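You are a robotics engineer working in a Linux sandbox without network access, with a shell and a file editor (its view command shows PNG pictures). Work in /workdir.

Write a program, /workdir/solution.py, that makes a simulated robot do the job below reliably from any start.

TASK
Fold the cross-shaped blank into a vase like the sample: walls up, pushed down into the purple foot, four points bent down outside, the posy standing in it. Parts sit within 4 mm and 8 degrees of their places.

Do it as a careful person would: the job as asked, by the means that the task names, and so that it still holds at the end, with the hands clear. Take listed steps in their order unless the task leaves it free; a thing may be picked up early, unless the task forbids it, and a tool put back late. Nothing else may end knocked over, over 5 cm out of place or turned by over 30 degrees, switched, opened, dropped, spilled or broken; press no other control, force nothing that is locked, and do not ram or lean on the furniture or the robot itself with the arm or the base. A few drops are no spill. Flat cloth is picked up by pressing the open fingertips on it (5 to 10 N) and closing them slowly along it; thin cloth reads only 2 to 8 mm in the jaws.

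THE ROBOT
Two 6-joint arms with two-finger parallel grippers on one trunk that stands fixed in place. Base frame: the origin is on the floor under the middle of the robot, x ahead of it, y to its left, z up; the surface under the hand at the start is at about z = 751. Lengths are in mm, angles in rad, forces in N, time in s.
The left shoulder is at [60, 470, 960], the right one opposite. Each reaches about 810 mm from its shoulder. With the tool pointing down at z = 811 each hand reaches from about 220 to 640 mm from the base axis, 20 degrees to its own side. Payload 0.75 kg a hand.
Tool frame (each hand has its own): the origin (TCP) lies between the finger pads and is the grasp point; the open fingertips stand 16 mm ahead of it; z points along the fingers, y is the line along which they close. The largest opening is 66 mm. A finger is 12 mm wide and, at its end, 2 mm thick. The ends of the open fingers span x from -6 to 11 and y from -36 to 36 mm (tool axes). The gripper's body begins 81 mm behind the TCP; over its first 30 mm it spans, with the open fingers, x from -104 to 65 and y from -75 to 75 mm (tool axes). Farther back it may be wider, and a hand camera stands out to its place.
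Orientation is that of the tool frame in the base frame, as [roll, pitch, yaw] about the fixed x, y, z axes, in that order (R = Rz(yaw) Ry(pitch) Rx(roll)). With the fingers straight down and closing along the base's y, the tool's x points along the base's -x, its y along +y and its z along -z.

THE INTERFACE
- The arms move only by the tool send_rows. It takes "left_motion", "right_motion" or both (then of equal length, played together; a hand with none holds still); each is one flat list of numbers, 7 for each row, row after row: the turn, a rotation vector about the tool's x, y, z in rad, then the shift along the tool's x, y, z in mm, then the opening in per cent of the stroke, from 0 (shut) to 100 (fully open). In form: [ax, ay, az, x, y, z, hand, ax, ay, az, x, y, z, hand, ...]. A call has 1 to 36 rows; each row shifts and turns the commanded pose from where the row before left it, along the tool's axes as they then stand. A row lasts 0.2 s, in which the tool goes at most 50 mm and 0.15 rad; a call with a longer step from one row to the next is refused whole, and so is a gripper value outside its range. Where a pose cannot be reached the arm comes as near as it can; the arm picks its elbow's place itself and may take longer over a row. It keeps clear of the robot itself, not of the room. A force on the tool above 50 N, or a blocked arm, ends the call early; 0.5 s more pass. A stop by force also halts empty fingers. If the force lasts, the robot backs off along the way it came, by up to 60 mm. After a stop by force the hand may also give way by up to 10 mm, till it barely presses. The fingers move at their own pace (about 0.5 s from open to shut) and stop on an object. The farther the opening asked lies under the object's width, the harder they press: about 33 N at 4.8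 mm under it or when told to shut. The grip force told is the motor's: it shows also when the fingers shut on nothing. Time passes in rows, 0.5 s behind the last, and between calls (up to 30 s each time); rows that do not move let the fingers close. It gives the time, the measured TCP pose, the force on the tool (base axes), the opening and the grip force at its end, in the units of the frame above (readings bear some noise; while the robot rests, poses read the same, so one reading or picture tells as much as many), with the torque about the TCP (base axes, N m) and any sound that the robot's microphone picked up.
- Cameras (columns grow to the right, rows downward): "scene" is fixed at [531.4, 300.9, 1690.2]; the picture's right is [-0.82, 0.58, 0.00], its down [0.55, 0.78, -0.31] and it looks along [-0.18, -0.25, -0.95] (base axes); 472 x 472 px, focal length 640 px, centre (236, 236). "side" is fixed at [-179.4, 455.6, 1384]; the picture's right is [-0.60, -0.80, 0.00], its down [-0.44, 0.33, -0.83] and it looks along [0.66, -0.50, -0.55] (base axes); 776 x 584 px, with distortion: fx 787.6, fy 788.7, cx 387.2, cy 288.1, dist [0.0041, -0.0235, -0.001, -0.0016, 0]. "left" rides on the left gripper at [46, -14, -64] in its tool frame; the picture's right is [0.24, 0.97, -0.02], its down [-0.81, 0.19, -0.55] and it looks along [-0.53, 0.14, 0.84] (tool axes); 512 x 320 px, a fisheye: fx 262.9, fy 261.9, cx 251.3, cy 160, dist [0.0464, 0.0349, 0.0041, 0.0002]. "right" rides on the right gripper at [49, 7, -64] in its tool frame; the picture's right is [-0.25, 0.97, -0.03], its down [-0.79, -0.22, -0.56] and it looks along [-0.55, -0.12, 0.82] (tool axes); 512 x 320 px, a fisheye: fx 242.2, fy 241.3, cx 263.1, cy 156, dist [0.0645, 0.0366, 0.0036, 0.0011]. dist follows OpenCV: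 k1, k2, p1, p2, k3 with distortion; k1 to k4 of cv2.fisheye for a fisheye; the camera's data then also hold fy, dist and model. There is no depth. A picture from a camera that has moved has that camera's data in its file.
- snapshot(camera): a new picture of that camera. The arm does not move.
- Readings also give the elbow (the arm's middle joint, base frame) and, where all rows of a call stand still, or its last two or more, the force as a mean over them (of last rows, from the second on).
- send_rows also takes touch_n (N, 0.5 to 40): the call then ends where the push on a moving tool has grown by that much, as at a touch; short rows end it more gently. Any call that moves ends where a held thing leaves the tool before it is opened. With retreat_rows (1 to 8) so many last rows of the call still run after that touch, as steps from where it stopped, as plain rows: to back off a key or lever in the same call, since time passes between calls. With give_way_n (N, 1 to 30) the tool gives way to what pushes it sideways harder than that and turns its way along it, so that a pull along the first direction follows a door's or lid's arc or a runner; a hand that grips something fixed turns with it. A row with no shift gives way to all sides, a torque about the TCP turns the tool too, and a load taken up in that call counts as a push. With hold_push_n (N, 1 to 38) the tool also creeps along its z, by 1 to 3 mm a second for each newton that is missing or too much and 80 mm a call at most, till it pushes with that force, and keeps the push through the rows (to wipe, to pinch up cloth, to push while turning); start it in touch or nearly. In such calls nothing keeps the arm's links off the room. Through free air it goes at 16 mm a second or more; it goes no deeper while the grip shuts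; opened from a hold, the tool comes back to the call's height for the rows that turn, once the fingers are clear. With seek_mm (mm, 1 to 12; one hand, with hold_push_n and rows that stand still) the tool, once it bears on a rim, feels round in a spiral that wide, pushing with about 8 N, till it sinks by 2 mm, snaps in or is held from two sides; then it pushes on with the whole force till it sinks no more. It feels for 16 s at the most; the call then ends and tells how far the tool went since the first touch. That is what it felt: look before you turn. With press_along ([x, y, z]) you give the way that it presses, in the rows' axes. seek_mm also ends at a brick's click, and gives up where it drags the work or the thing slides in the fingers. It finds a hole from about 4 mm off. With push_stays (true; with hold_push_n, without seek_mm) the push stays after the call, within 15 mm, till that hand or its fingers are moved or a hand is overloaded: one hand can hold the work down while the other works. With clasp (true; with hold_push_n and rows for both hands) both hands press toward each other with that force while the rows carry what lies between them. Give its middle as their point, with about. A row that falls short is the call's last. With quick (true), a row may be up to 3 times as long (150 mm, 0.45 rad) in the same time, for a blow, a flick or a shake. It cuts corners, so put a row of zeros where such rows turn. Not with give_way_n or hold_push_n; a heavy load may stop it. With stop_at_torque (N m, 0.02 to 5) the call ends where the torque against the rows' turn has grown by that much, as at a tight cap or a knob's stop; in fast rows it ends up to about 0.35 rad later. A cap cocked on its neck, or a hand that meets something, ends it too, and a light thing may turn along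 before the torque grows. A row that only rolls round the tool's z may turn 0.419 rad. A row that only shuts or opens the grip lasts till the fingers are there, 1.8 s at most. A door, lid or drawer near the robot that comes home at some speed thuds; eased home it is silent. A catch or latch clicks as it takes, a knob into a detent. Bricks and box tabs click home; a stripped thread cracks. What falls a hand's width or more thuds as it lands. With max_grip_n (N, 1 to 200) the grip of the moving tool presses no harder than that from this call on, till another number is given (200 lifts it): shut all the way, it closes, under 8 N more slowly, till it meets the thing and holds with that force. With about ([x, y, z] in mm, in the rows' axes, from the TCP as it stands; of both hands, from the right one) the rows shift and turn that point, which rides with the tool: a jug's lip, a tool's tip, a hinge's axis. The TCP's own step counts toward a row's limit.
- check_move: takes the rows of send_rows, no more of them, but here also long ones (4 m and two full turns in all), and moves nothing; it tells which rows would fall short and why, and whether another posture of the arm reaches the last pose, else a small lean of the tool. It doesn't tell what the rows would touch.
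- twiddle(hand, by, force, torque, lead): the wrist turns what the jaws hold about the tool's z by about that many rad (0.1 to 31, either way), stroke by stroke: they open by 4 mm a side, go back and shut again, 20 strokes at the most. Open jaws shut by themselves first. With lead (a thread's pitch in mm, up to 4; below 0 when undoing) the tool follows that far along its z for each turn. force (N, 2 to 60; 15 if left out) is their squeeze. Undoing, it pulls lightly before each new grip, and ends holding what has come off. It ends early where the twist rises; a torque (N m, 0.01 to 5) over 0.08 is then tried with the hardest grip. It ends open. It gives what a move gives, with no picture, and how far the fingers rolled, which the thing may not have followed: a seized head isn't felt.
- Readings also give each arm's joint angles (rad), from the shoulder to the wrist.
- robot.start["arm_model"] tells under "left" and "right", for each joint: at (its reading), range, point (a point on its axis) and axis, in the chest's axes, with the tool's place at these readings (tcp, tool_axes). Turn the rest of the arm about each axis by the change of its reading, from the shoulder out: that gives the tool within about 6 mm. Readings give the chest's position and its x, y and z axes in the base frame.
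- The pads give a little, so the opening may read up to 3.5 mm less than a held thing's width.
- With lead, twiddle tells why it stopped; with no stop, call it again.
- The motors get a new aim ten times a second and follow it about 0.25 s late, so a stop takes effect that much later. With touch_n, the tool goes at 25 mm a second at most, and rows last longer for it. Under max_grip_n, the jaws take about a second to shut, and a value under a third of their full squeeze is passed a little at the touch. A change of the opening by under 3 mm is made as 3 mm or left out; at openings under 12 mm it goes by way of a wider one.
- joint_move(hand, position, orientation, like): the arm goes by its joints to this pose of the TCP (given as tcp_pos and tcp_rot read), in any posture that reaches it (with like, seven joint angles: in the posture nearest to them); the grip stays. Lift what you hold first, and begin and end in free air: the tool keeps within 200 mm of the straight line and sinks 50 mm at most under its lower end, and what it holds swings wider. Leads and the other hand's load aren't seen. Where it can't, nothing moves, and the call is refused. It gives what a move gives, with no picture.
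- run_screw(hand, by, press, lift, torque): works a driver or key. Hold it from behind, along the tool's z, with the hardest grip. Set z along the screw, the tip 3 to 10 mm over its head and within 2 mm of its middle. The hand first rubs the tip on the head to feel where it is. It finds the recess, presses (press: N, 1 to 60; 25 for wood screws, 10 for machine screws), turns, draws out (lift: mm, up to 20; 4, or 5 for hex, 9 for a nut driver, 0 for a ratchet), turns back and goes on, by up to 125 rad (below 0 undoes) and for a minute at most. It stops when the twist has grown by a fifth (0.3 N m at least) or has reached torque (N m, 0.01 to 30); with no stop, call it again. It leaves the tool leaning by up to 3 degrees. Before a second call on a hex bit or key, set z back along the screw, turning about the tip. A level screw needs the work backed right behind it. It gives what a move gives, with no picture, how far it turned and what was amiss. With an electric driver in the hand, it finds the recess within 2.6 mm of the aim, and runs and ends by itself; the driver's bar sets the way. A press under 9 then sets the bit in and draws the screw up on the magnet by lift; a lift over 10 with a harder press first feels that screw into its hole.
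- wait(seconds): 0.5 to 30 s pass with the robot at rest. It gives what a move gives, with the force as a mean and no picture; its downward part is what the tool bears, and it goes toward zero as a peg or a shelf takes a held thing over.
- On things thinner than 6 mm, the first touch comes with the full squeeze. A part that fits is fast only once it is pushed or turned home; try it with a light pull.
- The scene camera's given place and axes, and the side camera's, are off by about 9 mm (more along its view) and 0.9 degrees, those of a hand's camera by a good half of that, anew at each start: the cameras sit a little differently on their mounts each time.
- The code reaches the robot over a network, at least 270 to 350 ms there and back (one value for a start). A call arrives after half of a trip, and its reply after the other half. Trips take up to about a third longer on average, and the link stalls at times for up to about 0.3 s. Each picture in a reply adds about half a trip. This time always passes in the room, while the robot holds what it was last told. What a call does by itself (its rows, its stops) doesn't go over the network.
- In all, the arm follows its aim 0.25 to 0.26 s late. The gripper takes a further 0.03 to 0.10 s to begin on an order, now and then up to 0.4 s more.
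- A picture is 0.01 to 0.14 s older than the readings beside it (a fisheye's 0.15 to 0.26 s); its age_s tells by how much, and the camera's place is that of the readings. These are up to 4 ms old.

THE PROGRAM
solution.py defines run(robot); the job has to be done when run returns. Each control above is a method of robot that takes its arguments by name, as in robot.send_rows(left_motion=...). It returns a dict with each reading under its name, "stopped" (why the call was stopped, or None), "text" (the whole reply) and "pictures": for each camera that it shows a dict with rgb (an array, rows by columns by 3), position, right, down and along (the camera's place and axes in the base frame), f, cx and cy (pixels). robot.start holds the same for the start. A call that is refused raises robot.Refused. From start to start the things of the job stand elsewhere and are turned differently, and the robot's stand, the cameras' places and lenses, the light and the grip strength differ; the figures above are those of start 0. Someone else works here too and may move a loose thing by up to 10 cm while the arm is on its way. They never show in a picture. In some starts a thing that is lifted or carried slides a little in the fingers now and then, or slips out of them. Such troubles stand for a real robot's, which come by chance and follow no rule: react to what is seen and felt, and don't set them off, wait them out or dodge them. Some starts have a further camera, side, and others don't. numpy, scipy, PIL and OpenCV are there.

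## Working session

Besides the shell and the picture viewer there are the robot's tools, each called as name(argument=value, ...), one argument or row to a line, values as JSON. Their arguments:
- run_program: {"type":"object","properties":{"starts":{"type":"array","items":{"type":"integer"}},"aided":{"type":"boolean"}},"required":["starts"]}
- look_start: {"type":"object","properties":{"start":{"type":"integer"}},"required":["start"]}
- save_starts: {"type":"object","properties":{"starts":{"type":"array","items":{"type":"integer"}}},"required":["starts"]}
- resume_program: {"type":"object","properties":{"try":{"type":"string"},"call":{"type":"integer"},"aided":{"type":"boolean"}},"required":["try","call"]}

Start 0 reads:
time: 0.0
left_tcp_pos: [318.3, 154.4, 1012.8]
left_tcp_rot: [3.122, -0.014, 3.138]
left_ft_force: [0.9, 0.7, -0.4]
left_moment: [-0.03, -0.02, -0.02]
left_finger_gap: 66.0
left_grip_force: 0.1
left_joint angles: [0.885, 0.187, 0.0, 1.489, 0.0, 1.491, 0.881]
left_elbow: [131.9, 382.0, 1244.1]
right_tcp_pos: [325.8, -135.4, 999.5]
right_tcp_rot: [-3.124, -0.014, -3.136]
right_ft_force: [0.2, -0.6, 0.1]
right_moment: [0.05, -0.05, -0.05]
right_finger_gap: 66.0
right_grip_force: 0.0
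right_joint angles: [0.899, 0.257, 0.0, 1.433, 0.0, 1.475, 0.894]
right_elbow: [143.1, -365.0, 1235.1]
chest position: [0.0, -0.1, 960.1]
chest axes: [[1.0, 0.0, 0.0], [0.0, 1.0, 0.0], [0.0, 0.0, 1.0]]
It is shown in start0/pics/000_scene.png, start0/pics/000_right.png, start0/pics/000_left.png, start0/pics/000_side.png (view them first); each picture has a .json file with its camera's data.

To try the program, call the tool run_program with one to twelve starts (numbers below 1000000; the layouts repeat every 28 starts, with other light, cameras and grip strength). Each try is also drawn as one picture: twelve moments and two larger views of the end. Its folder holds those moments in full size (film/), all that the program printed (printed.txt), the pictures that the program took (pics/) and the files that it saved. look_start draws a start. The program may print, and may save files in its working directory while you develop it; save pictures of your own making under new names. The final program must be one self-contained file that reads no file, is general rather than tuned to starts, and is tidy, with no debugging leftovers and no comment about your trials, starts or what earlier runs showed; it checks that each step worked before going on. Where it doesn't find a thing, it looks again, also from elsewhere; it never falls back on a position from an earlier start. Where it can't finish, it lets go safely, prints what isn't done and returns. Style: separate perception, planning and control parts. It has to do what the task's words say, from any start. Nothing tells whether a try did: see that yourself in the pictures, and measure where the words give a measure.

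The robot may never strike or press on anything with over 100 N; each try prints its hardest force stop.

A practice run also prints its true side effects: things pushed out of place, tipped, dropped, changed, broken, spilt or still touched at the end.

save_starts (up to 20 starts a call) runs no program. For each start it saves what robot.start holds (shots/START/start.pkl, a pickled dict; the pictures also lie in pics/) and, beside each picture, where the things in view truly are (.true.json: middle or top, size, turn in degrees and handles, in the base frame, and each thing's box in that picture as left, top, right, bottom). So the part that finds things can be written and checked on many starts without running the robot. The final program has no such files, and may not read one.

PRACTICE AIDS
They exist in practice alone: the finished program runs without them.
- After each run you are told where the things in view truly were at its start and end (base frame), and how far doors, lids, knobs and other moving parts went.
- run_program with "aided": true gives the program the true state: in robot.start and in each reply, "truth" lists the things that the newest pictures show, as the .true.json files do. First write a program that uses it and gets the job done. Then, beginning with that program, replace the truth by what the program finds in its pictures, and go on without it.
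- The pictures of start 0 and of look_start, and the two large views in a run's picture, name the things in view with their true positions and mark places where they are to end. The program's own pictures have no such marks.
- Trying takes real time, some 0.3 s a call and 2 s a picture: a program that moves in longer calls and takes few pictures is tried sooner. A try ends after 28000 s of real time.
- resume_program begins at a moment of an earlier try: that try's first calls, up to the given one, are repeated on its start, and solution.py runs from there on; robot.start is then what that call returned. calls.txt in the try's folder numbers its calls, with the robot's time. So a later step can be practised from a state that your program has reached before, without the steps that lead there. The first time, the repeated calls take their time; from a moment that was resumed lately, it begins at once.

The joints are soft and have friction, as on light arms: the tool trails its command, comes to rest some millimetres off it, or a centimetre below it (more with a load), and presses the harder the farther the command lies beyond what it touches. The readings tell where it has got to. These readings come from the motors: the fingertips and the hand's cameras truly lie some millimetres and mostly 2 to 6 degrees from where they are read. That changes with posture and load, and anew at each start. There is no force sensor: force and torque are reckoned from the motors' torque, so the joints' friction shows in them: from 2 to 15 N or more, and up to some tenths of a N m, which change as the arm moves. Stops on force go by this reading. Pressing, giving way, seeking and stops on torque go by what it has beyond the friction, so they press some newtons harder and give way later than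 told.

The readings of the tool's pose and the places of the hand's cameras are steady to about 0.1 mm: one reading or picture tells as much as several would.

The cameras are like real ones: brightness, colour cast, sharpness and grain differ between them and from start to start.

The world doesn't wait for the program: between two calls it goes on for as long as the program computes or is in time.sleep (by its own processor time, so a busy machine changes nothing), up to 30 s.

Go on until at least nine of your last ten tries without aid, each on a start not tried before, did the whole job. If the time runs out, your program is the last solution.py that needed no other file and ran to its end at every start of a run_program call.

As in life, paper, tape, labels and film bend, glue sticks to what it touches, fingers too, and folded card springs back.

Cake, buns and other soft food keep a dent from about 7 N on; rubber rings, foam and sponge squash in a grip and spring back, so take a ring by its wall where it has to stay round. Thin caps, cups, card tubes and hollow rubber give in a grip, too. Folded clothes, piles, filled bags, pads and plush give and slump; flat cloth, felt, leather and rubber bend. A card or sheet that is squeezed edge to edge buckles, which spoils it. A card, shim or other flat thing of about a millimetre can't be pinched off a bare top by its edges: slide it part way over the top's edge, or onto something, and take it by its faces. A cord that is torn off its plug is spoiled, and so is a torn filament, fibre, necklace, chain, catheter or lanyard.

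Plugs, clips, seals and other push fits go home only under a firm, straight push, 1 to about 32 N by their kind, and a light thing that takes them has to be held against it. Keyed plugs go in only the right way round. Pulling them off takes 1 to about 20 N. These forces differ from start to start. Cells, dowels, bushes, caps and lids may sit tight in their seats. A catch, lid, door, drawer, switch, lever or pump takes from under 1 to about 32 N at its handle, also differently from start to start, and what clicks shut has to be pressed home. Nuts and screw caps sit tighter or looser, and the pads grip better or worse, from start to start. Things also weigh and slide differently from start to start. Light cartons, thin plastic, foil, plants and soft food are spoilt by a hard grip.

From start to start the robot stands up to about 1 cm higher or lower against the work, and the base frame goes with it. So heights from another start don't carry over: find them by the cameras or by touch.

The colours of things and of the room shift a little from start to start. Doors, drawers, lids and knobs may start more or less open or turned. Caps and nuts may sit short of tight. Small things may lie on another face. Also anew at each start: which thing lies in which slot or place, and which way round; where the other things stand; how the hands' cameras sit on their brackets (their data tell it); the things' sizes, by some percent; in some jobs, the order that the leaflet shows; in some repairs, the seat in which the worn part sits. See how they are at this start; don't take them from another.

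```bash
cd /workdir && ls -laR . | head -50 && cat start0/pics/*.json; nproc; free -g; python3 --version
```

```text
.:
total 16
drwxr-xr-x  4 agent agent 4096 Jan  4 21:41 .
drwxr-xr-x 22 root  root  4096 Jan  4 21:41 ..
drwxr-xr-x  2 agent agent 4096 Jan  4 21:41 pics
drwxr-xr-x  3 agent agent 4096 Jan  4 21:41 start0

./pics:
total 8
drwxr-xr-x 2 agent agent 4096 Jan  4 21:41 .
drwxr-xr-x 4 agent agent 4096 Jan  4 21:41 ..

./start0:
total 12
drwxr-xr-x 3 agent agent 4096 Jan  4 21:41 .
drwxr-xr-x 4 agent agent 4096 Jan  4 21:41 ..
drwxr-xr-x 2 agent agent 4096 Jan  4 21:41 pics

./start0/pics:
total 1440
drwxr-xr-x 2 agent agent   4096 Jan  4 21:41 .
drwxr-xr-x 3 agent agent   4096 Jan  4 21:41 ..
-rw-r--r-- 1 agent agent    271 Jan  1  1970 000_left.json
-rw-r--r-- 1 agent agent 236265 Jan  1  1970 000_left.png
-rw-r--r-- 1 agent agent    273 Jan  1  1970 000_right.json
-rw-r--r-- 1 agent agent 269532 Jan  1  1970 000_right.png
-rw-r--r-- 1 agent agent    196 Jan  1  1970 000_scene.json
-rw-r--r-- 1 agent agent 361712 Jan  1  1970 000_scene.png
-rw-r--r-- 1 agent agent    277 Jan  1  1970 000_side.json
-rw-r--r-- 1 agent agent 577476 Jan  1  1970 000_side.png
{"position": [272.9, 139.3, 1076.7], "right": [-0.2357, 0.9711, 0.0381], "down": [0.8214, 0.1781, 0.5418], "along": [0.5194, 0.1591, -0.8397], "f": 262.9, "cx": 251.3, "cy": 160.0, "fy": 261.9, "dist": [0.0464, 0.0349, 0.0041, 0.0002], "model": "fisheye", "age_s": 0.167}{"position": [277.7, -126.4, 1064.3], "right": [0.2438, 0.9698, 0.0081], "down": [0.8041, -0.2068, 0.5574], "along": [0.5422, -0.1293, -0.8303], "f": 242.2, "cx": 263.1, "cy": 156.0, "fy": 241.3, "dist": [0.0645, 0.0366, 0.0036, 0.0011], "model": "fisheye", "age_s": 0.239}{"position": [531.4, 300.9, 1690.2], "right": [-0.8164, 0.5775, 0.0], "down":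 [0.5497, 0.7771, -0.3066], "along": [-0.1771, -0.2503, -0.9518], "f": 640.0, "cx": 236.0, "cy": 236.0, "age_s": 0.042}{"position": [-179.4, 455.6, 1384.0], "right": [-0.6038, -0.7971, 0.0], "down": [-0.4415, 0.3344, -0.8326], "along": [0.6637, -0.5028, -0.5538], "f": 787.6, "cx": 387.2, "cy": 288.1, "fy": 788.7, "dist": [0.0041, -0.0235, -0.001, -0.0016, 0], "model": "radial", "age_s": 0.033}2
               total        used        free      shared  buff/cache   available
Mem:               3           0           3           0           0           3
Swap:              0           0           0
Python 3.13.15
```

View /workdir/start0/pics/000_scene.png

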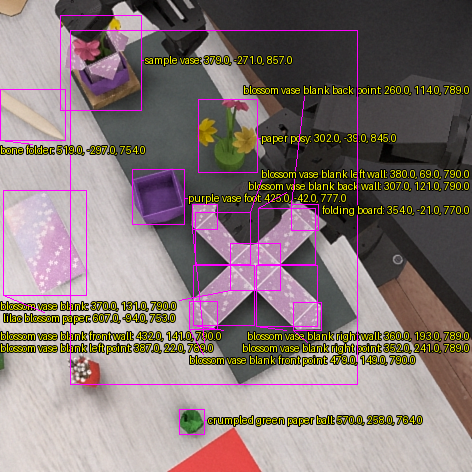

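View /workdir/start0/pics/000_side.png

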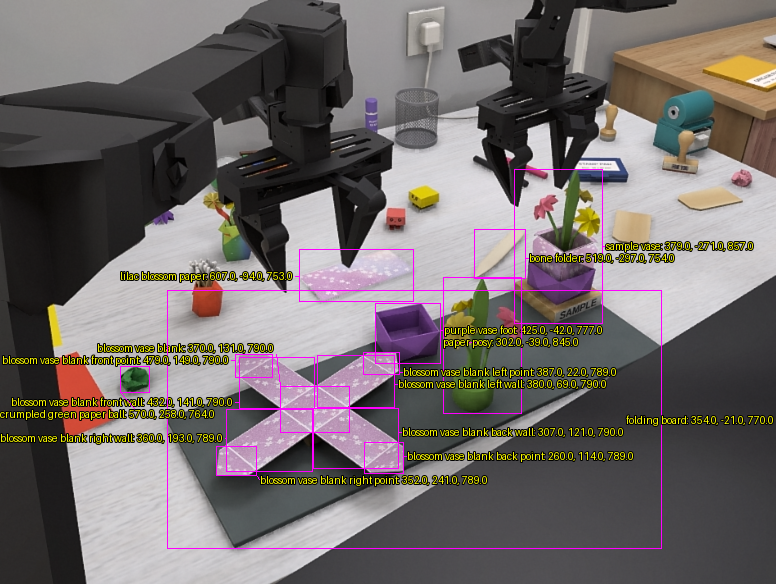

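View /workdir/start0/pics/000_left.png

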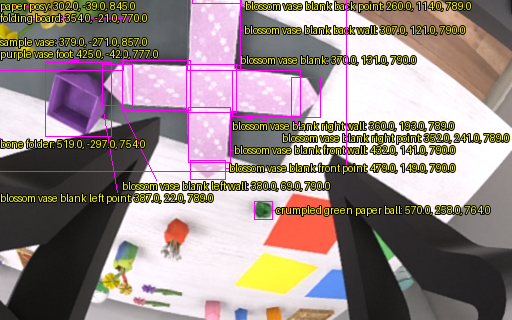

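View /workdir/start0/pics/000_right.png

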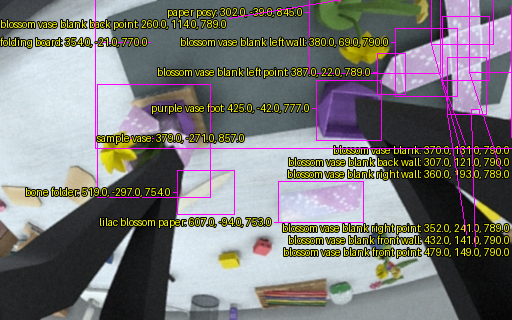

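save_starts(
  starts=[0,1,2,3,4,5,6,7,8,9,10,11,12,13],
)

```text
shots/0: start.pkl, pics/000_scene.true.json, pics/000_right.true.json, pics/000_left.true.json, pics/000_side.true.json
shots/1: start.pkl, pics/000_scene.true.json, pics/000_right.true.json, pics/000_left.true.json, pics/000_side.true.json
shots/2: start.pkl, pics/000_scene.true.json, pics/000_right.true.json, pics/000_left.true.json, pics/000_side.true.json
shots/3: start.pkl, pics/000_scene.true.json, pics/000_right.true.json, pics/000_left.true.json, pics/000_side.true.json
shots/4: start.pkl, pics/000_scene.true.json, pics/000_right.true.json, pics/000_left.true.json, pics/000_side.true.json
shots/5: start.pkl, pics/000_scene.true.json, pics/000_right.true.json, pics/000_left.true.json, pics/000_side.true.json
shots/6: start.pkl, pics/000_scene.true.json, pics/000_right.true.json, pics/000_left.true.json, pics/000_side.true.json
shots/7: start.pkl, pics/000_scene.true.json, pics/000_right.true.json, pics/000_left.true.json, pics/000_side.true.json
shots/8: start.pkl, pics/000_scene.true.json, pics/000_right.true.json, pics/000_left.true.json, pics/000_side.true.json
shots/9: start.pkl, pics/000_scene.true.json, pics/000_right.true.json, pics/000_left.true.json, pics/000_side.true.json
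shots/10: start.pkl, pics/000_scene.true.json, pics/000_right.true.json, pics/000_left.true.json, pics/000_side.true.json
shots/11: start.pkl, pics/000_scene.true.json, pics/000_right.true.json, pics/000_left.true.json, pics/000_side.true.json
shots/12: start.pkl, pics/000_scene.true.json, pics/000_right.true.json, pics/000_left.true.json, pics/000_side.true.json
shots/13: start.pkl, pics/000_scene.true.json, pics/000_right.true.json, pics/000_left.true.json, pics/000_side.true.json
```

```bash
cd /workdir && ls -R shots | head -40; cat shots/0/pics/*scene*.true.json; pip list 2>/dev/null
```

```text
shots:
0
1
10
11
12
13
2
3
4
5
6
7
8
9

shots/0:
pics
start.pkl

shots/0/pics:
000_left.json
000_left.png
000_left.true.json
000_right.json
000_right.png
000_right.true.json
000_scene.json
000_scene.png
000_scene.true.json
000_side.json
000_side.png
000_side.true.json

shots/1:
pics
start.pkl

shots/1/pics:
000_left.json
{"time_s": 0.0, "things": [{"name": "purple vase foot", "centre": [425.0, -42.0, 777.0], "size": [78.0, 78.0, 37.0], "yaw": 161.0, "tilt": 0, "foot_top_z": [759.0, 796.0], "box": [132, 169, 184, 224]}, {"name": "blossom vase blank", "centre": [370.0, 131.0, 790.0], "size": [52.0, 52.0, 1.0], "yaw": 99.0, "tilt": 0, "foot_top_z": [789.0, 790.0], "box": [230, 243, 280, 290]}, {"name": "paper posy", "centre": [302.0, -39.0, 845.0], "size": [86.0, 80.0, 172.0], "yaw": 68.0, "tilt": 0, "foot_top_z": [759.0, 931.0], "box": [198, 99, 257, 172]}, {"name": "blossom vase blank back wall", "centre": [307.0, 121.0, 790.0], "moves": "turns", "axis": [-0.16, 0.99, 0.0], "pivot": [344.0, 127.0, 790.0], "now": -0.1, "shut_open": [90.0, 0.0], "box": [258, 208, 315, 264]}, {"name": "blossom vase blank right wall", "centre": [360.0, 193.0, 789.0], "moves": "turns", "axis": [0.99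, 0.16, 0.0], "pivot": [366.0, 157.0, 790.0], "now": -0.2, "shut_open": [90.0, 0.0], "box": [256, 265, 317, 326]}, {"name": "blossom vase blank back point", "centre": [260.0, 114.0, 789.0], "handles": [[248.0, 112.0, 789.0]], "moves": "turns", "axis": [-0.16, 0.99, 0.0], "pivot": [271.0, 115.0, 789.0], "now": -0.0, "shut_open": [-122.0, 0.0], "box": [291, 204, 318, 230]}, {"name": "blossom vase blank right point", "centre": [352.0, 241.0, 789.0], "handles": [[350.0, 253.0, 789.0]], "moves": "turns", "axis": [0.99, 0.16, 0.0], "pivot": [354.0, 230.0, 789.0], "now": -0.0, "shut_open": [-122.0, 0.0], "box": [293, 302, 321, 330]}, {"name": "blossom vase blank left wall", "centre": [380.0, 69.0, 790.0], "moves": "turns", "axis": [-0.99, -0.16, 0.0], "pivot": [374.0, 106.0, 790.0], "now": -0.2, "shut_open": [90.0, 0.0], "box": [195, 212, 250, 264]}, {"name": "blossom vase blank front wall", "centre": [432.0, 141.0, 790.0], "moves": "turns", "axis": [0.16, -0.99, 0.0], "pivot": [395.0, 135.0, 790.0], "now": -0.1, "shut_open": [90.0, 0.0], "box": [193, 265, 254, 325]}, {"name": "sample vase", "centre": [379.0, -271.0, 857.0], "size": [108.0, 108.0, 195.0], "yaw": -96.0, "tilt": 0, "foot_top_z": [759.0, 954.0], "box": [60, 15, 141, 110]}, {"name": "blossom vase blank left point", "centre": [387.0, 22.0, 789.0], "handles": [[389.0, 10.0, 789.0]], "moves": "turns", "axis": [-0.99, -0.16, 0.0], "pivot": [386.0, 32.0, 789.0], "now": -0.0, "shut_open": [-122.0, 0.0], "box": [192, 204, 217, 229]}, {"name": "folding board", "centre": [354.0, -21.0, 770.0], "size": [580.0, 200.0, 38.0], "yaw": -96.0, "tilt": 0, "foot_top_z": [751.0, 789.0], "box": [70, 30, 357, 384]}, {"name": "blossom vase blank front point", "centre": [479.0, 149.0, 790.0], "handles": [[491.0, 151.0, 789.0]], "moves":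 "turns", "axis": [0.16, -0.99, 0.0], "pivot": [468.0, 147.0, 789.0], "now": -0.0, "shut_open": [-122.0, 0.0], "box": [189, 301, 217, 329]}, {"name": "bone folder", "centre": [519.0, -297.0, 754.0], "size": [159.0, 24.0, 6.0], "yaw": 110.0, "tilt": 180, "foot_top_z": [751.0, 757.0], "box": [0, 89, 65, 140]}, {"name": "crumpled green paper ball", "centre": [570.0, 258.0, 764.0], "size": [35.0, 34.0, 25.0], "yaw": -43.0, "tilt": 0, "foot_top_z": [751.0, 776.0], "box": [179, 409, 204, 434]}, {"name": "lilac blossom paper", "centre": [607.0, -94.0, 753.0], "corners": [[634.0, -172.0, 751.0], [651.0, -23.0, 751.0], [576.0, -15.0, 753.0], [559.0, -164.0, 753.0]], "top_z": 755.0, "own_corners": [[651.0, -23.0, 751.0], [634.0, -172.0, 751.0], [634.0, -172.0, 751.0], [651.0, -23.0, 751.0]], "lies_open": 0.51, "box": [3, 190, 86, 295]}]}
```

```bash
cd /workdir && mkdir -p v && cat > tools.py <<'E'
import numpy as np, cv2, json, pickle
from PIL import Image
def crop(path, box, scale, out):
    im=Image.open(path).convert('RGB').crop(box)
    im=im.resize((int(im.width*scale),int(im.height*scale)),Image.LANCZOS); im.save(out)
def sheet(paths,out,cols=3,scale=1.0):
    ims=[Image.open(p).convert('RGB') if isinstance(p,str) else Image.fromarray(p) for p in paths]
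    ims=[i.resize((int(i.width*scale),int(i.height*scale)),Image.LANCZOS) for i in ims]
    w=max(i.width for i in ims);h=max(i.height for i in ims)
    S=Image.new('RGB',(w*cols,h*((len(ims)+cols-1)//cols)))
    for k,i in enumerate(ims): S.paste(i,((k%cols)*w,(k//cols)*h))
    S.save(out)
def truth(s):
    import glob
    T={}
    for f in glob.glob(f'shots/{s}/pics/*.true.json'):
        for t in json.load(open(f))['things']: T[t['name']]=t
    return T
E
python3 -c "
from tools import *
crop('shots/0/pics/000_side.png',(190,150,670,550),2.5,'v/a.png')
sheet([f'shots/{s}/pics/000_scene.png' for s in range(12)],'v/b.png',4,0.9)
for s in range(14):
    T=truth(s)
    print(s)
    for n in ['purple vase foot','blossom vase blank','paper posy','sample vase','folding board']:
        if n in T: t=T[n]; print('  ',n,t['centre'],t['size'],t['yaw'],t['foot_top_z'])
d=pickle.load(open('shots/0/start.pkl','rb'))
print({k:v for k,v in d.items() if k not in('pictures',)})
print(d['pictures']['left'].keys())
import scipy; print(scipy.__version__,cv2.__version__,np.__version__)
"
```

```text
0
   purple vase foot [425.0, -42.0, 777.0] [78.0, 78.0, 37.0] 161.0 [759.0, 796.0]
   blossom vase blank [370.0, 131.0, 790.0] [52.0, 52.0, 1.0] 99.0 [789.0, 790.0]
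   paper posy [302.0, -39.0, 845.0] [86.0, 80.0, 172.0] 68.0 [759.0, 931.0]
   sample vase [379.0, -271.0, 857.0] [108.0, 108.0, 195.0] -96.0 [759.0, 954.0]
   folding board [354.0, -21.0, 770.0] [580.0, 200.0, 38.0] -96.0 [751.0, 789.0]
1
   purple vase foot [478.0, -87.0, 766.0] [78.0, 78.0, 37.0] -172.0 [738.0, 793.0]
   blossom vase blank [351.0, 160.0, 779.0] [52.0, 52.0, 1.0] -86.0 [778.0, 780.0]
   paper posy [330.0, -130.0, 834.0] [86.0, 80.0, 172.0] -37.0 [748.0, 920.0]
   sample vase [429.0, -229.0, 846.0] [108.0, 108.0, 195.0] -87.0 [748.0, 944.0]
   folding board [364.0, 12.0, 759.0] [580.0, 200.0, 38.0] -87.0 [740.0, 778.0]
2
   purple vase foot [499.0, -54.0, 786.0] [78.0, 78.0, 37.0] 78.0 [768.0, 805.0]
   blossom vase blank [534.0, 181.0, 798.0] [52.0, 52.0, 1.0] 67.0 [798.0, 799.0]
   paper posy [487.0, -196.0, 854.0] [86.0, 80.0, 172.0] 1.0 [768.0, 940.0]
   folding board [542.0, 29.0, 779.0] [580.0, 200.0, 38.0] -86.0 [760.0, 798.0]
3
   purple vase foot [432.0, -56.0, 767.0] [78.0, 78.0, 37.0] -73.0 [748.0, 785.0]
   blossom vase blank [366.0, 97.0, 779.0] [52.0, 52.0, 1.0] -101.0 [778.0, 779.0]
   paper posy [321.0, -115.0, 834.0] [86.0, 80.0, 172.0] -176.0 [748.0, 920.0]
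   sample vase [396.0, -300.0, 846.0] [108.0, 108.0, 195.0] -93.0 [748.0, 943.0]
   folding board [356.0, -53.0, 759.0] [580.0, 200.0, 38.0] -93.0 [740.0, 778.0]
4
   purple vase foot [468.0, -91.0, 778.0] [78.0, 78.0, 37.0] 127.0 [760.0, 797.0]
   blossom vase blank [386.0, 91.0, 790.0] [52.0, 52.0, 1.0] 93.0 [790.0, 791.0]
   paper posy [322.0, -151.0, 846.0] [86.0, 80.0, 172.0] -130.0 [760.0, 932.0]
   sample vase [409.0, -307.0, 857.0] [108.0, 108.0, 195.0] -94.0 [760.0, 955.0]
   folding board [373.0, -60.0, 771.0] [580.0, 200.0, 38.0] -94.0 [752.0, 790.0]
5
   purple vase foot [467.0, -23.0, 766.0] [78.0, 78.0, 37.0] 79.0 [748.0, 785.0]
   blossom vase blank [384.0, 112.0, 779.0] [52.0, 52.0, 1.0] -96.0 [778.0, 779.0]
   paper posy [317.0, -177.0, 834.0] [86.0, 80.0, 172.0] -1.0 [748.0, 920.0]
   sample vase [409.0, -282.0, 846.0] [108.0, 108.0, 195.0] -94.0 [748.0, 943.0]
   folding board [374.0, -34.0, 759.0] [580.0, 200.0, 38.0] -94.0 [740.0, 778.0]
6
   purple vase foot [326.0, -40.0, 775.0] [78.0, 78.0, 37.0] 44.0 [757.0, 794.0]
   blossom vase blank [331.0, 143.0, 787.0] [52.0, 52.0, 1.0] -85.0 [787.0, 788.0]
   paper posy [284.0, -140.0, 843.0] [86.0, 80.0, 172.0] 105.0 [757.0, 929.0]
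   sample vase [374.0, -256.0, 854.0] [108.0, 108.0, 195.0] -91.0 [757.0, 952.0]
   folding board [325.0, -10.0, 768.0] [580.0, 200.0, 38.0] -91.0 [749.0, 787.0]
7
   purple vase foot [408.0, -130.0, 778.0] [78.0, 78.0, 37.0] -58.0 [760.0, 797.0]
   blossom vase blank [366.0, 89.0, 790.0] [52.0, 52.0, 1.0] -112.0 [790.0, 791.0]
   paper posy [280.0, -266.0, 846.0] [86.0, 80.0, 172.0] -86.0 [760.0, 932.0]
   sample vase [387.0, -311.0, 857.0] [108.0, 108.0, 195.0] -95.0 [760.0, 955.0]
   folding board [355.0, -63.0, 771.0] [580.0, 200.0, 38.0] -95.0 [752.0, 790.0]
8
   purple vase foot [480.0, -32.0, 774.0] [78.0, 78.0, 37.0] 43.0 [755.0, 792.0]
   blossom vase blank [408.0, 168.0, 786.0] [52.0, 52.0, 1.0] -82.0 [785.0, 786.0]
   paper posy [344.0, -146.0, 841.0] [86.0, 80.0, 172.0] -139.0 [755.0, 927.0]
   sample vase [426.0, -232.0, 853.0] [108.0, 108.0, 195.0] -94.0 [755.0, 950.0]
   folding board [392.0, 16.0, 766.0] [580.0, 200.0, 38.0] -94.0 [747.0, 785.0]
9
   purple vase foot [489.0, -49.0, 767.0] [78.0, 78.0, 37.0] -124.0 [740.0, 794.0]
   blossom vase blank [376.0, 147.0, 780.0] [52.0, 52.0, 1.0] 100.0 [780.0, 781.0]
   paper posy [329.0, -118.0, 836.0] [86.0, 80.0, 172.0] -29.0 [750.0, 922.0]
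   sample vase [433.0, -250.0, 847.0] [108.0, 108.0, 195.0] -89.0 [750.0, 945.0]
   folding board [377.0, -6.0, 761.0] [580.0, 200.0, 38.0] -89.0 [742.0, 780.0]
10
   purple vase foot [424.0, -162.0, 774.0] [78.0, 78.0, 37.0] 30.0 [756.0, 793.0]
   blossom vase blank [373.0, 22.0, 786.0] [52.0, 52.0, 1.0] -73.0 [786.0, 787.0]
   paper posy [297.0, -202.0, 842.0] [86.0, 80.0, 172.0] -12.0 [756.0, 928.0]
   sample vase [400.0, -378.0, 853.0] [108.0, 108.0, 195.0] -94.0 [756.0, 951.0]
   folding board [365.0, -130.0, 767.0] [580.0, 200.0, 38.0] -94.0 [748.0, 786.0]
11
   purple vase foot [320.0, -106.0, 767.0] [78.0, 78.0, 37.0] 174.0 [749.0, 786.0]
   blossom vase blank [373.0, 82.0, 779.0] [52.0, 52.0, 1.0] 68.0 [779.0, 780.0]
   paper posy [466.0, -74.0, 835.0] [86.0, 80.0, 172.0] 123.0 [749.0, 921.0]
   sample vase [437.0, -306.0, 846.0] [108.0, 108.0, 195.0] -88.0 [749.0, 944.0]
   folding board [377.0, -63.0, 760.0] [580.0, 200.0, 38.0] -88.0 [741.0, 779.0]
12
   purple vase foot [463.0, -40.0, 770.0] [78.0, 78.0, 37.0] -156.0 [743.0, 797.0]
   blossom vase blank [336.0, 124.0, 783.0] [52.0, 52.0, 1.0] 104.0 [783.0, 784.0]
   paper posy [303.0, -183.0, 839.0] [86.0, 80.0, 172.0] 178.0 [753.0, 925.0]
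   sample vase [425.0, -265.0, 850.0] [108.0, 108.0, 195.0] -85.0 [753.0, 948.0]
   folding board [353.0, -25.0, 764.0] [580.0, 200.0, 38.0] -85.0 [745.0, 783.0]
13
   purple vase foot [442.0, -109.0, 782.0] [78.0, 78.0, 37.0] 119.0 [763.0, 800.0]
   blossom vase blank [351.0, 134.0, 794.0] [52.0, 52.0, 1.0] 75.0 [793.0, 795.0]
   paper posy [310.0, -167.0, 849.0] [86.0, 80.0, 172.0] -104.0 [763.0, 935.0]
   sample vase [396.0, -267.0, 861.0] [108.0, 108.0, 195.0] -91.0 [763.0, 958.0]
   folding board [347.0, -21.0, 774.0] [580.0, 200.0, 38.0] -91.0 [755.0, 793.0]
{'stopped': None, 'text': 'time: 0.0\nleft_tcp_pos: [318.3, 154.4, 1012.8]\nleft_tcp_rot: [3.122, -0.014, 3.138]\nleft_ft_force: [0.9, 0.7, -0.4]\nleft_moment: [-0.03, -0.02, -0.02]\nleft_finger_gap: 66.0\nleft_grip_force: 0.1\nleft_joint angles: [0.885, 0.187, 0.0, 1.489, 0.0, 1.491, 0.881]\nleft_elbow: [131.9, 382.0, 1244.1]\nright_tcp_pos: [325.8, -135.4, 999.5]\nright_tcp_rot: [-3.124, -0.014, -3.136]\nright_ft_force: [0.2, -0.6, 0.1]\nright_moment: [0.05, -0.05, -0.05]\nright_finger_gap: 66.0\nright_grip_force: 0.0\nright_joint angles: [0.899, 0.257, 0.0, 1.433, 0.0, 1.475, 0.894]\nright_elbow: [143.1, -365.0, 1235.1]\nchest position: [0.0, -0.1, 960.1]\nchest axes: [[1.0, 0.0, 0.0], [0.0, 1.0, 0.0], [0.0, 0.0, 1.0]]', 'time': 0.0, 'left_tcp_pos': [318.3, 154.4, 1012.8], 'left_tcp_rot': [3.122, -0.014, 3.138], 'left_ft_force': [0.9, 0.7, -0.4], 'left_moment': [-0.03, -0.02, -0.02], 'left_finger_gap': 66.0, 'left_grip_force': 0.1, 'left_joint angles': [0.885, 0.187, 0.0, 1.489, 0.0, 1.491, 0.881], 'left_elbow': [131.9, 382.0, 1244.1], 'right_tcp_pos': [325.8, -135.4, 999.5], 'right_tcp_rot': [-3.124, -0.014, -3.136], 'right_ft_force': [0.2, -0.6, 0.1], 'right_moment': [0.05, -0.05, -0.05], 'right_finger_gap':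 66.0, 'right_grip_force': 0.0, 'right_joint angles': [0.899, 0.257, 0.0, 1.433, 0.0, 1.475, 0.894], 'right_elbow': [143.1, -365.0, 1235.1], 'chest position': [0.0, -0.1, 960.1], 'chest axes': [[1.0, 0.0, 0.0], [0.0, 1.0, 0.0], [0.0, 0.0, 1.0]], 'arm_model': {'left': {'at': [0.88471, 0.18692, 0.0, 1.48842, 0.00017, 1.49034, 0.88069], 'range': [[-3.05433, 3.05433], [-1.81514, 1.22173], [0.0, 0.0], [0.03491, 3.10669], [-3.05433, 3.05433], [-1.8326, 2.19911], [-3.05433, 3.05433]], 'point': [[60.0, 470.0, -48.0], [60.0, 470.0, 0.0], [60.0, 470.0, 0.0], [132.4, 381.6, 283.7], [258.4, 227.7, 262.8], [321.4, 150.7, 252.4], [319.8, 152.7, 147.7]], 'axis': [[0.0, 0.0, -1.0], [0.7738, 0.6335, 0.0], [0.0, 0.0, 0.0], [0.7738, 0.6335, 0.0], [-0.63, 0.7695, 0.1044], [0.7737, 0.6335, -0.0002], [0.0155, -0.0186, 0.9997]], 'slides': [False, False, False, False, False, False, False], 'tcp': [318.4, 154.4, 52.7], 'tool_axes': [[-0.9999, 0.003, 0.0147], [0.0033, 0.9998, 0.0185], [-0.0147, 0.0186, -0.9997]]}, 'right': {'at': [0.89937, 0.25709, 0.0, 1.43309, 0.0007, 1.47428, 0.89361], 'range': [[-3.05433, 3.05433], [-1.81514, 1.22173], [0.0, 0.0], [0.03491, 3.10669], [-3.05433, 3.05433], [-1.8326, 2.19911], [-3.05433, 3.05433]], 'point': [[60.0, -470.0, -48.1], [60.0, -470.0, 0.0], [60.0, -470.0, 0.0], [143.3, -365.2, 275.0], [266.8, -209.7, 251.2], [328.6, -132.0, 239.3], [327.0, -133.8, 134.5]], 'axis': [[0.0, 0.0, 1.0], [-0.783, 0.6221, 0.0], [0.0, 0.0, 0.0], [-0.783, 0.6221, 0.0], [0.6176, 0.7774, -0.1191], [-0.7829, 0.6221, 0.0008], [-0.0148, -0.0175, -0.9997]], 'slides': [False, False, False, False, False, False, False], 'tcp': [325.7, -135.5, 39.6], 'tool_axes': [[-0.9999, -0.0049, 0.0141], [-0.0051, 0.9998, -0.0174], [-0.014, -0.0175, -0.9997]]}}}
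dict_keys(['position', 'right', 'down', 'along', 'f', 'cx', 'cy', 'fy', 'dist', 'model', 'age_s', 'rgb'])
1.16.1 4.12.0 2.3.5
```

View /workdir/v/a.png

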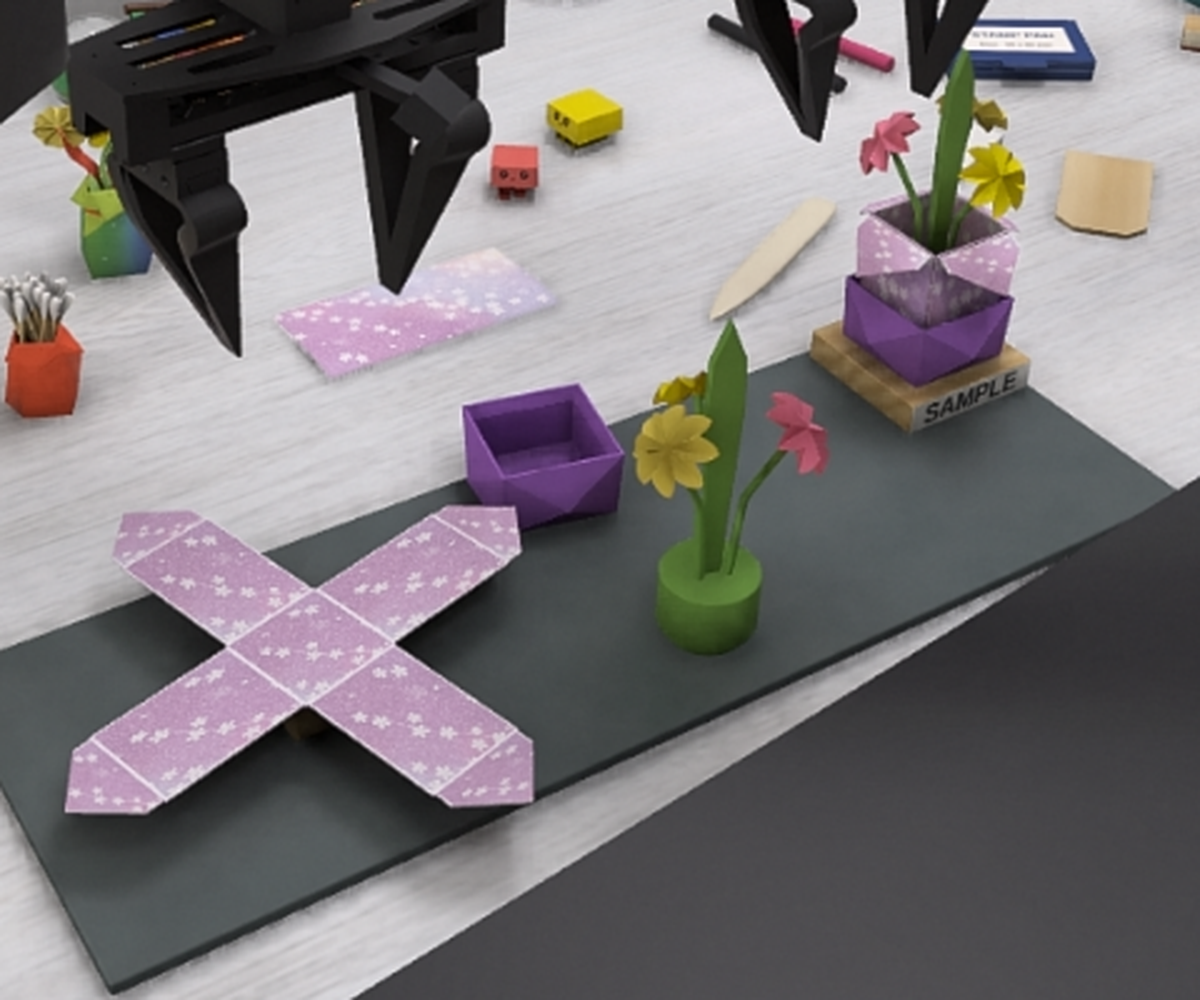

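View /workdir/v/b.png

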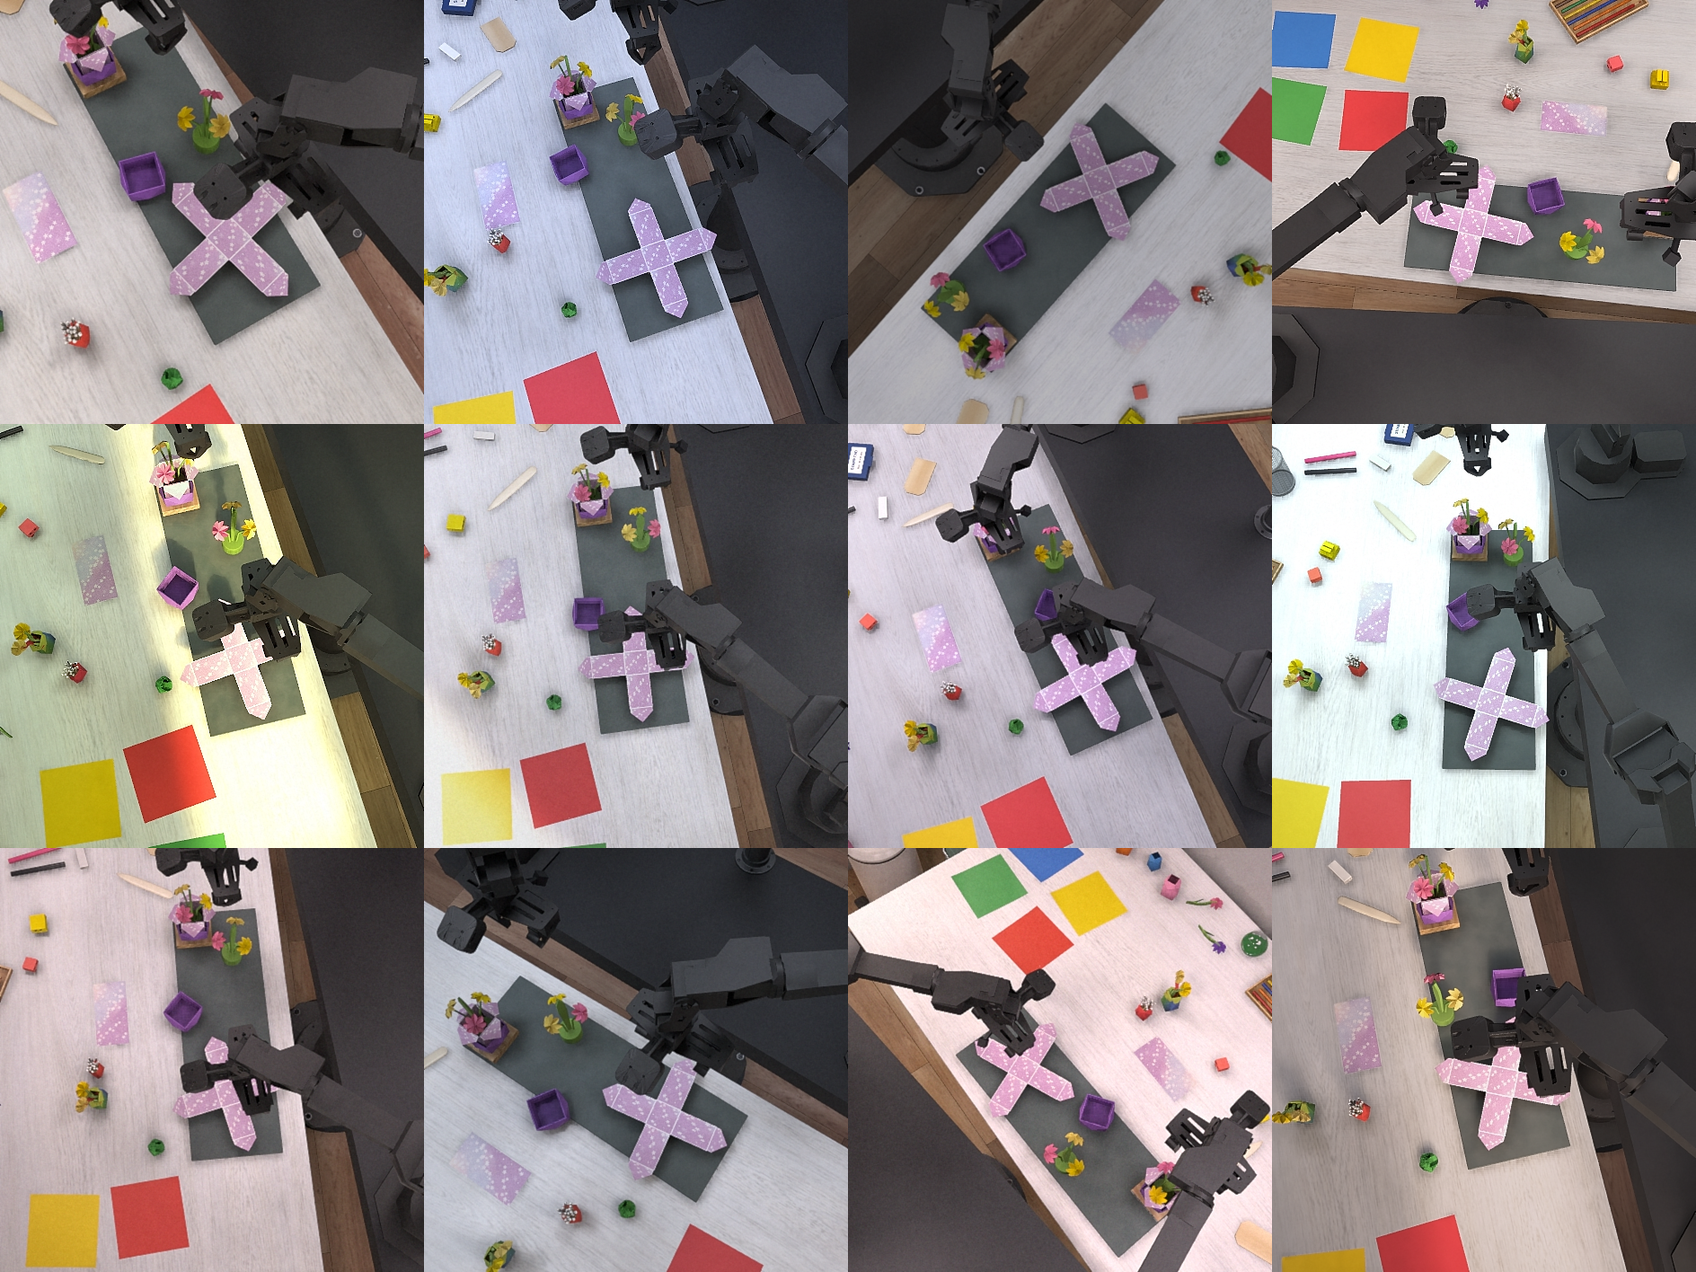

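save_starts(
  starts=[14,15,16,17,18,19,20,21,22,23,24,25,26,27],
)

```text
shots/14: start.pkl, pics/000_scene.true.json, pics/000_right.true.json, pics/000_left.true.json, pics/000_side.true.json
shots/15: start.pkl, pics/000_scene.true.json, pics/000_right.true.json, pics/000_left.true.json, pics/000_side.true.json
shots/16: start.pkl, pics/000_scene.true.json, pics/000_right.true.json, pics/000_left.true.json, pics/000_side.true.json
shots/17: start.pkl, 
shots/18: start.pkl, pics/000_scene.true.json, pics/000_right.true.json, pics/000_left.true.json, pics/000_side.true.json
shots/19: start.pkl, pics/000_scene.true.json, pics/000_right.true.json, pics/000_left.true.json, pics/000_side.true.json
shots/20: start.pkl, pics/000_scene.true.json, pics/000_right.true.json, pics/000_left.true.json, pics/000_side.true.json
shots/21: start.pkl, pics/000_scene.true.json, pics/000_right.true.json, pics/000_left.true.json, pics/000_side.true.json
shots/22: start.pkl, pics/000_scene.true.json, pics/000_right.true.json, pics/000_left.true.json, pics/000_side.true.json
shots/23: start.pkl, pics/000_scene.true.json, pics/000_right.true.json, pics/000_left.true.json, pics/000_side.true.json
shots/24: start.pkl, pics/000_scene.true.json, pics/000_right.true.json, pics/000_left.true.json, pics/000_side.true.json
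shots/25: start.pkl, pics/000_scene.true.json, pics/000_right.true.json, pics/000_left.true.json, pics/000_side.true.json
shots/26: start.pkl, pics/000_scene.true.json, pics/000_right.true.json, pics/000_left.true.json, pics/000_side.true.json
shots/27: start.pkl, pics/000_scene.true.json, pics/000_right.true.json, pics/000_left.true.json, pics/000_side.true.json
```

```bash
cd /workdir && python3 -c "
from tools import *
import os
for s in range(28):
    T=truth(s)
    o=f'{s:2d} side={int(os.path.exists(f\"shots/{s}/pics/000_side.png\"))}'
    for n in ['purple vase foot','blossom vase blank','paper posy','sample vase','folding board']:
        if n in T: t=T[n]; o+=' | '+n.split()[-1]+' %d,%d,%d'%tuple(t['centre'])+' y%d t%d'%(t['yaw'],t['tilt'])
    print(o, T['blossom vase blank']['size'][0],T['purple vase foot']['size'][0])
sheet([f'shots/{s}/pics/000_side.png' for s in range(1,28) if os.path.exists(f'shots/{s}/pics/000_side.png')][:9],'v/b.png',3,0.75)
"
```

```text
 0 side=1 | foot 425,-42,777 y161 t0 | blank 370,131,790 y99 t0 | posy 302,-39,845 y68 t0 | vase 379,-271,857 y-96 t0 | board 354,-21,770 y-96 t0 52.0 78.0
 1 side=1 | foot 478,-87,766 y-172 t13 | blank 351,160,779 y-86 t0 | posy 330,-130,834 y-37 t0 | vase 429,-229,846 y-87 t0 | board 364,12,759 y-87 t0 52.0 78.0
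 2 side=1 | foot 499,-54,786 y78 t0 | blank 534,181,798 y67 t0 | posy 487,-196,854 y1 t0 | board 542,29,779 y-86 t0 52.0 78.0
 3 side=1 | foot 432,-56,767 y-73 t0 | blank 366,97,779 y-101 t0 | posy 321,-115,834 y-176 t0 | vase 396,-300,846 y-93 t0 | board 356,-53,759 y-93 t0 52.0 78.0
 4 side=1 | foot 468,-91,778 y127 t0 | blank 386,91,790 y93 t0 | posy 322,-151,846 y-130 t0 | vase 409,-307,857 y-94 t0 | board 373,-60,771 y-94 t0 52.0 78.0
 5 side=1 | foot 467,-23,766 y79 t0 | blank 384,112,779 y-96 t0 | posy 317,-177,834 y-1 t0 | vase 409,-282,846 y-94 t0 | board 374,-34,759 y-94 t0 52.0 78.0
 6 side=1 | foot 326,-40,775 y44 t0 | blank 331,143,787 y-85 t0 | posy 284,-140,843 y105 t0 | vase 374,-256,854 y-91 t0 | board 325,-10,768 y-91 t0 52.0 78.0
 7 side=1 | foot 408,-130,778 y-58 t0 | blank 366,89,790 y-112 t0 | posy 280,-266,846 y-86 t0 | vase 387,-311,857 y-95 t0 | board 355,-63,771 y-95 t0 52.0 78.0
 8 side=1 | foot 480,-32,774 y43 t0 | blank 408,168,786 y-82 t0 | posy 344,-146,841 y-139 t0 | vase 426,-232,853 y-94 t0 | board 392,16,766 y-94 t0 52.0 78.0
 9 side=1 | foot 489,-49,767 y-124 t9 | blank 376,147,780 y100 t0 | posy 329,-118,836 y-29 t0 | vase 433,-250,847 y-89 t0 | board 377,-6,761 y-89 t0 52.0 78.0
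10 side=1 | foot 424,-162,774 y30 t0 | blank 373,22,786 y-73 t0 | posy 297,-202,842 y-12 t0 | vase 400,-378,853 y-94 t0 | board 365,-130,767 y-94 t0 52.0 78.0
11 side=1 | foot 320,-106,767 y174 t0 | blank 373,82,779 y68 t0 | posy 466,-74,835 y123 t0 | vase 437,-306,846 y-88 t0 | board 377,-63,760 y-88 t0 52.0 78.0
12 side=1 | foot 463,-40,770 y-156 t11 | blank 336,124,783 y104 t0 | posy 303,-183,839 y178 t0 | vase 425,-265,850 y-85 t0 | board 353,-25,764 y-85 t0 52.0 78.0
13 side=1 | foot 442,-109,782 y119 t0 | blank 351,134,794 y75 t0 | posy 310,-167,849 y-104 t0 | vase 396,-267,861 y-91 t0 | board 347,-21,774 y-91 t0 52.0 78.0
14 side=1 | foot 437,-58,769 y11 t0 | blank 361,149,781 y-83 t0 | posy 332,-140,836 y-138 t0 | vase 411,-244,848 y-91 t0 | board 362,1,761 y-91 t0 52.0 78.0
15 side=1 | foot 440,-58,781 y-92 t0 | blank 419,126,793 y-84 t0 | posy 349,-157,848 y-155 t0 | vase 429,-268,860 y-96 t0 | board 401,-19,773 y-96 t0 52.0 78.0
16 side=1 | foot 398,-156,780 y-13 t0 | blank 348,3,792 y-99 t0 | posy 277,-101,847 y79 t0 | vase 339,-395,859 y-98 t0 | board 324,-145,772 y-98 t0 52.0 78.0Traceback (most recent call last):
  File "<string>", line 9, in <module>
    print(o, T['blossom vase blank']['size'][0],T['purple vase foot']['size'][0])
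             ~^^^^^^^^^^^^^^^^^^^^^^
KeyError: 'blossom vase blank'
```

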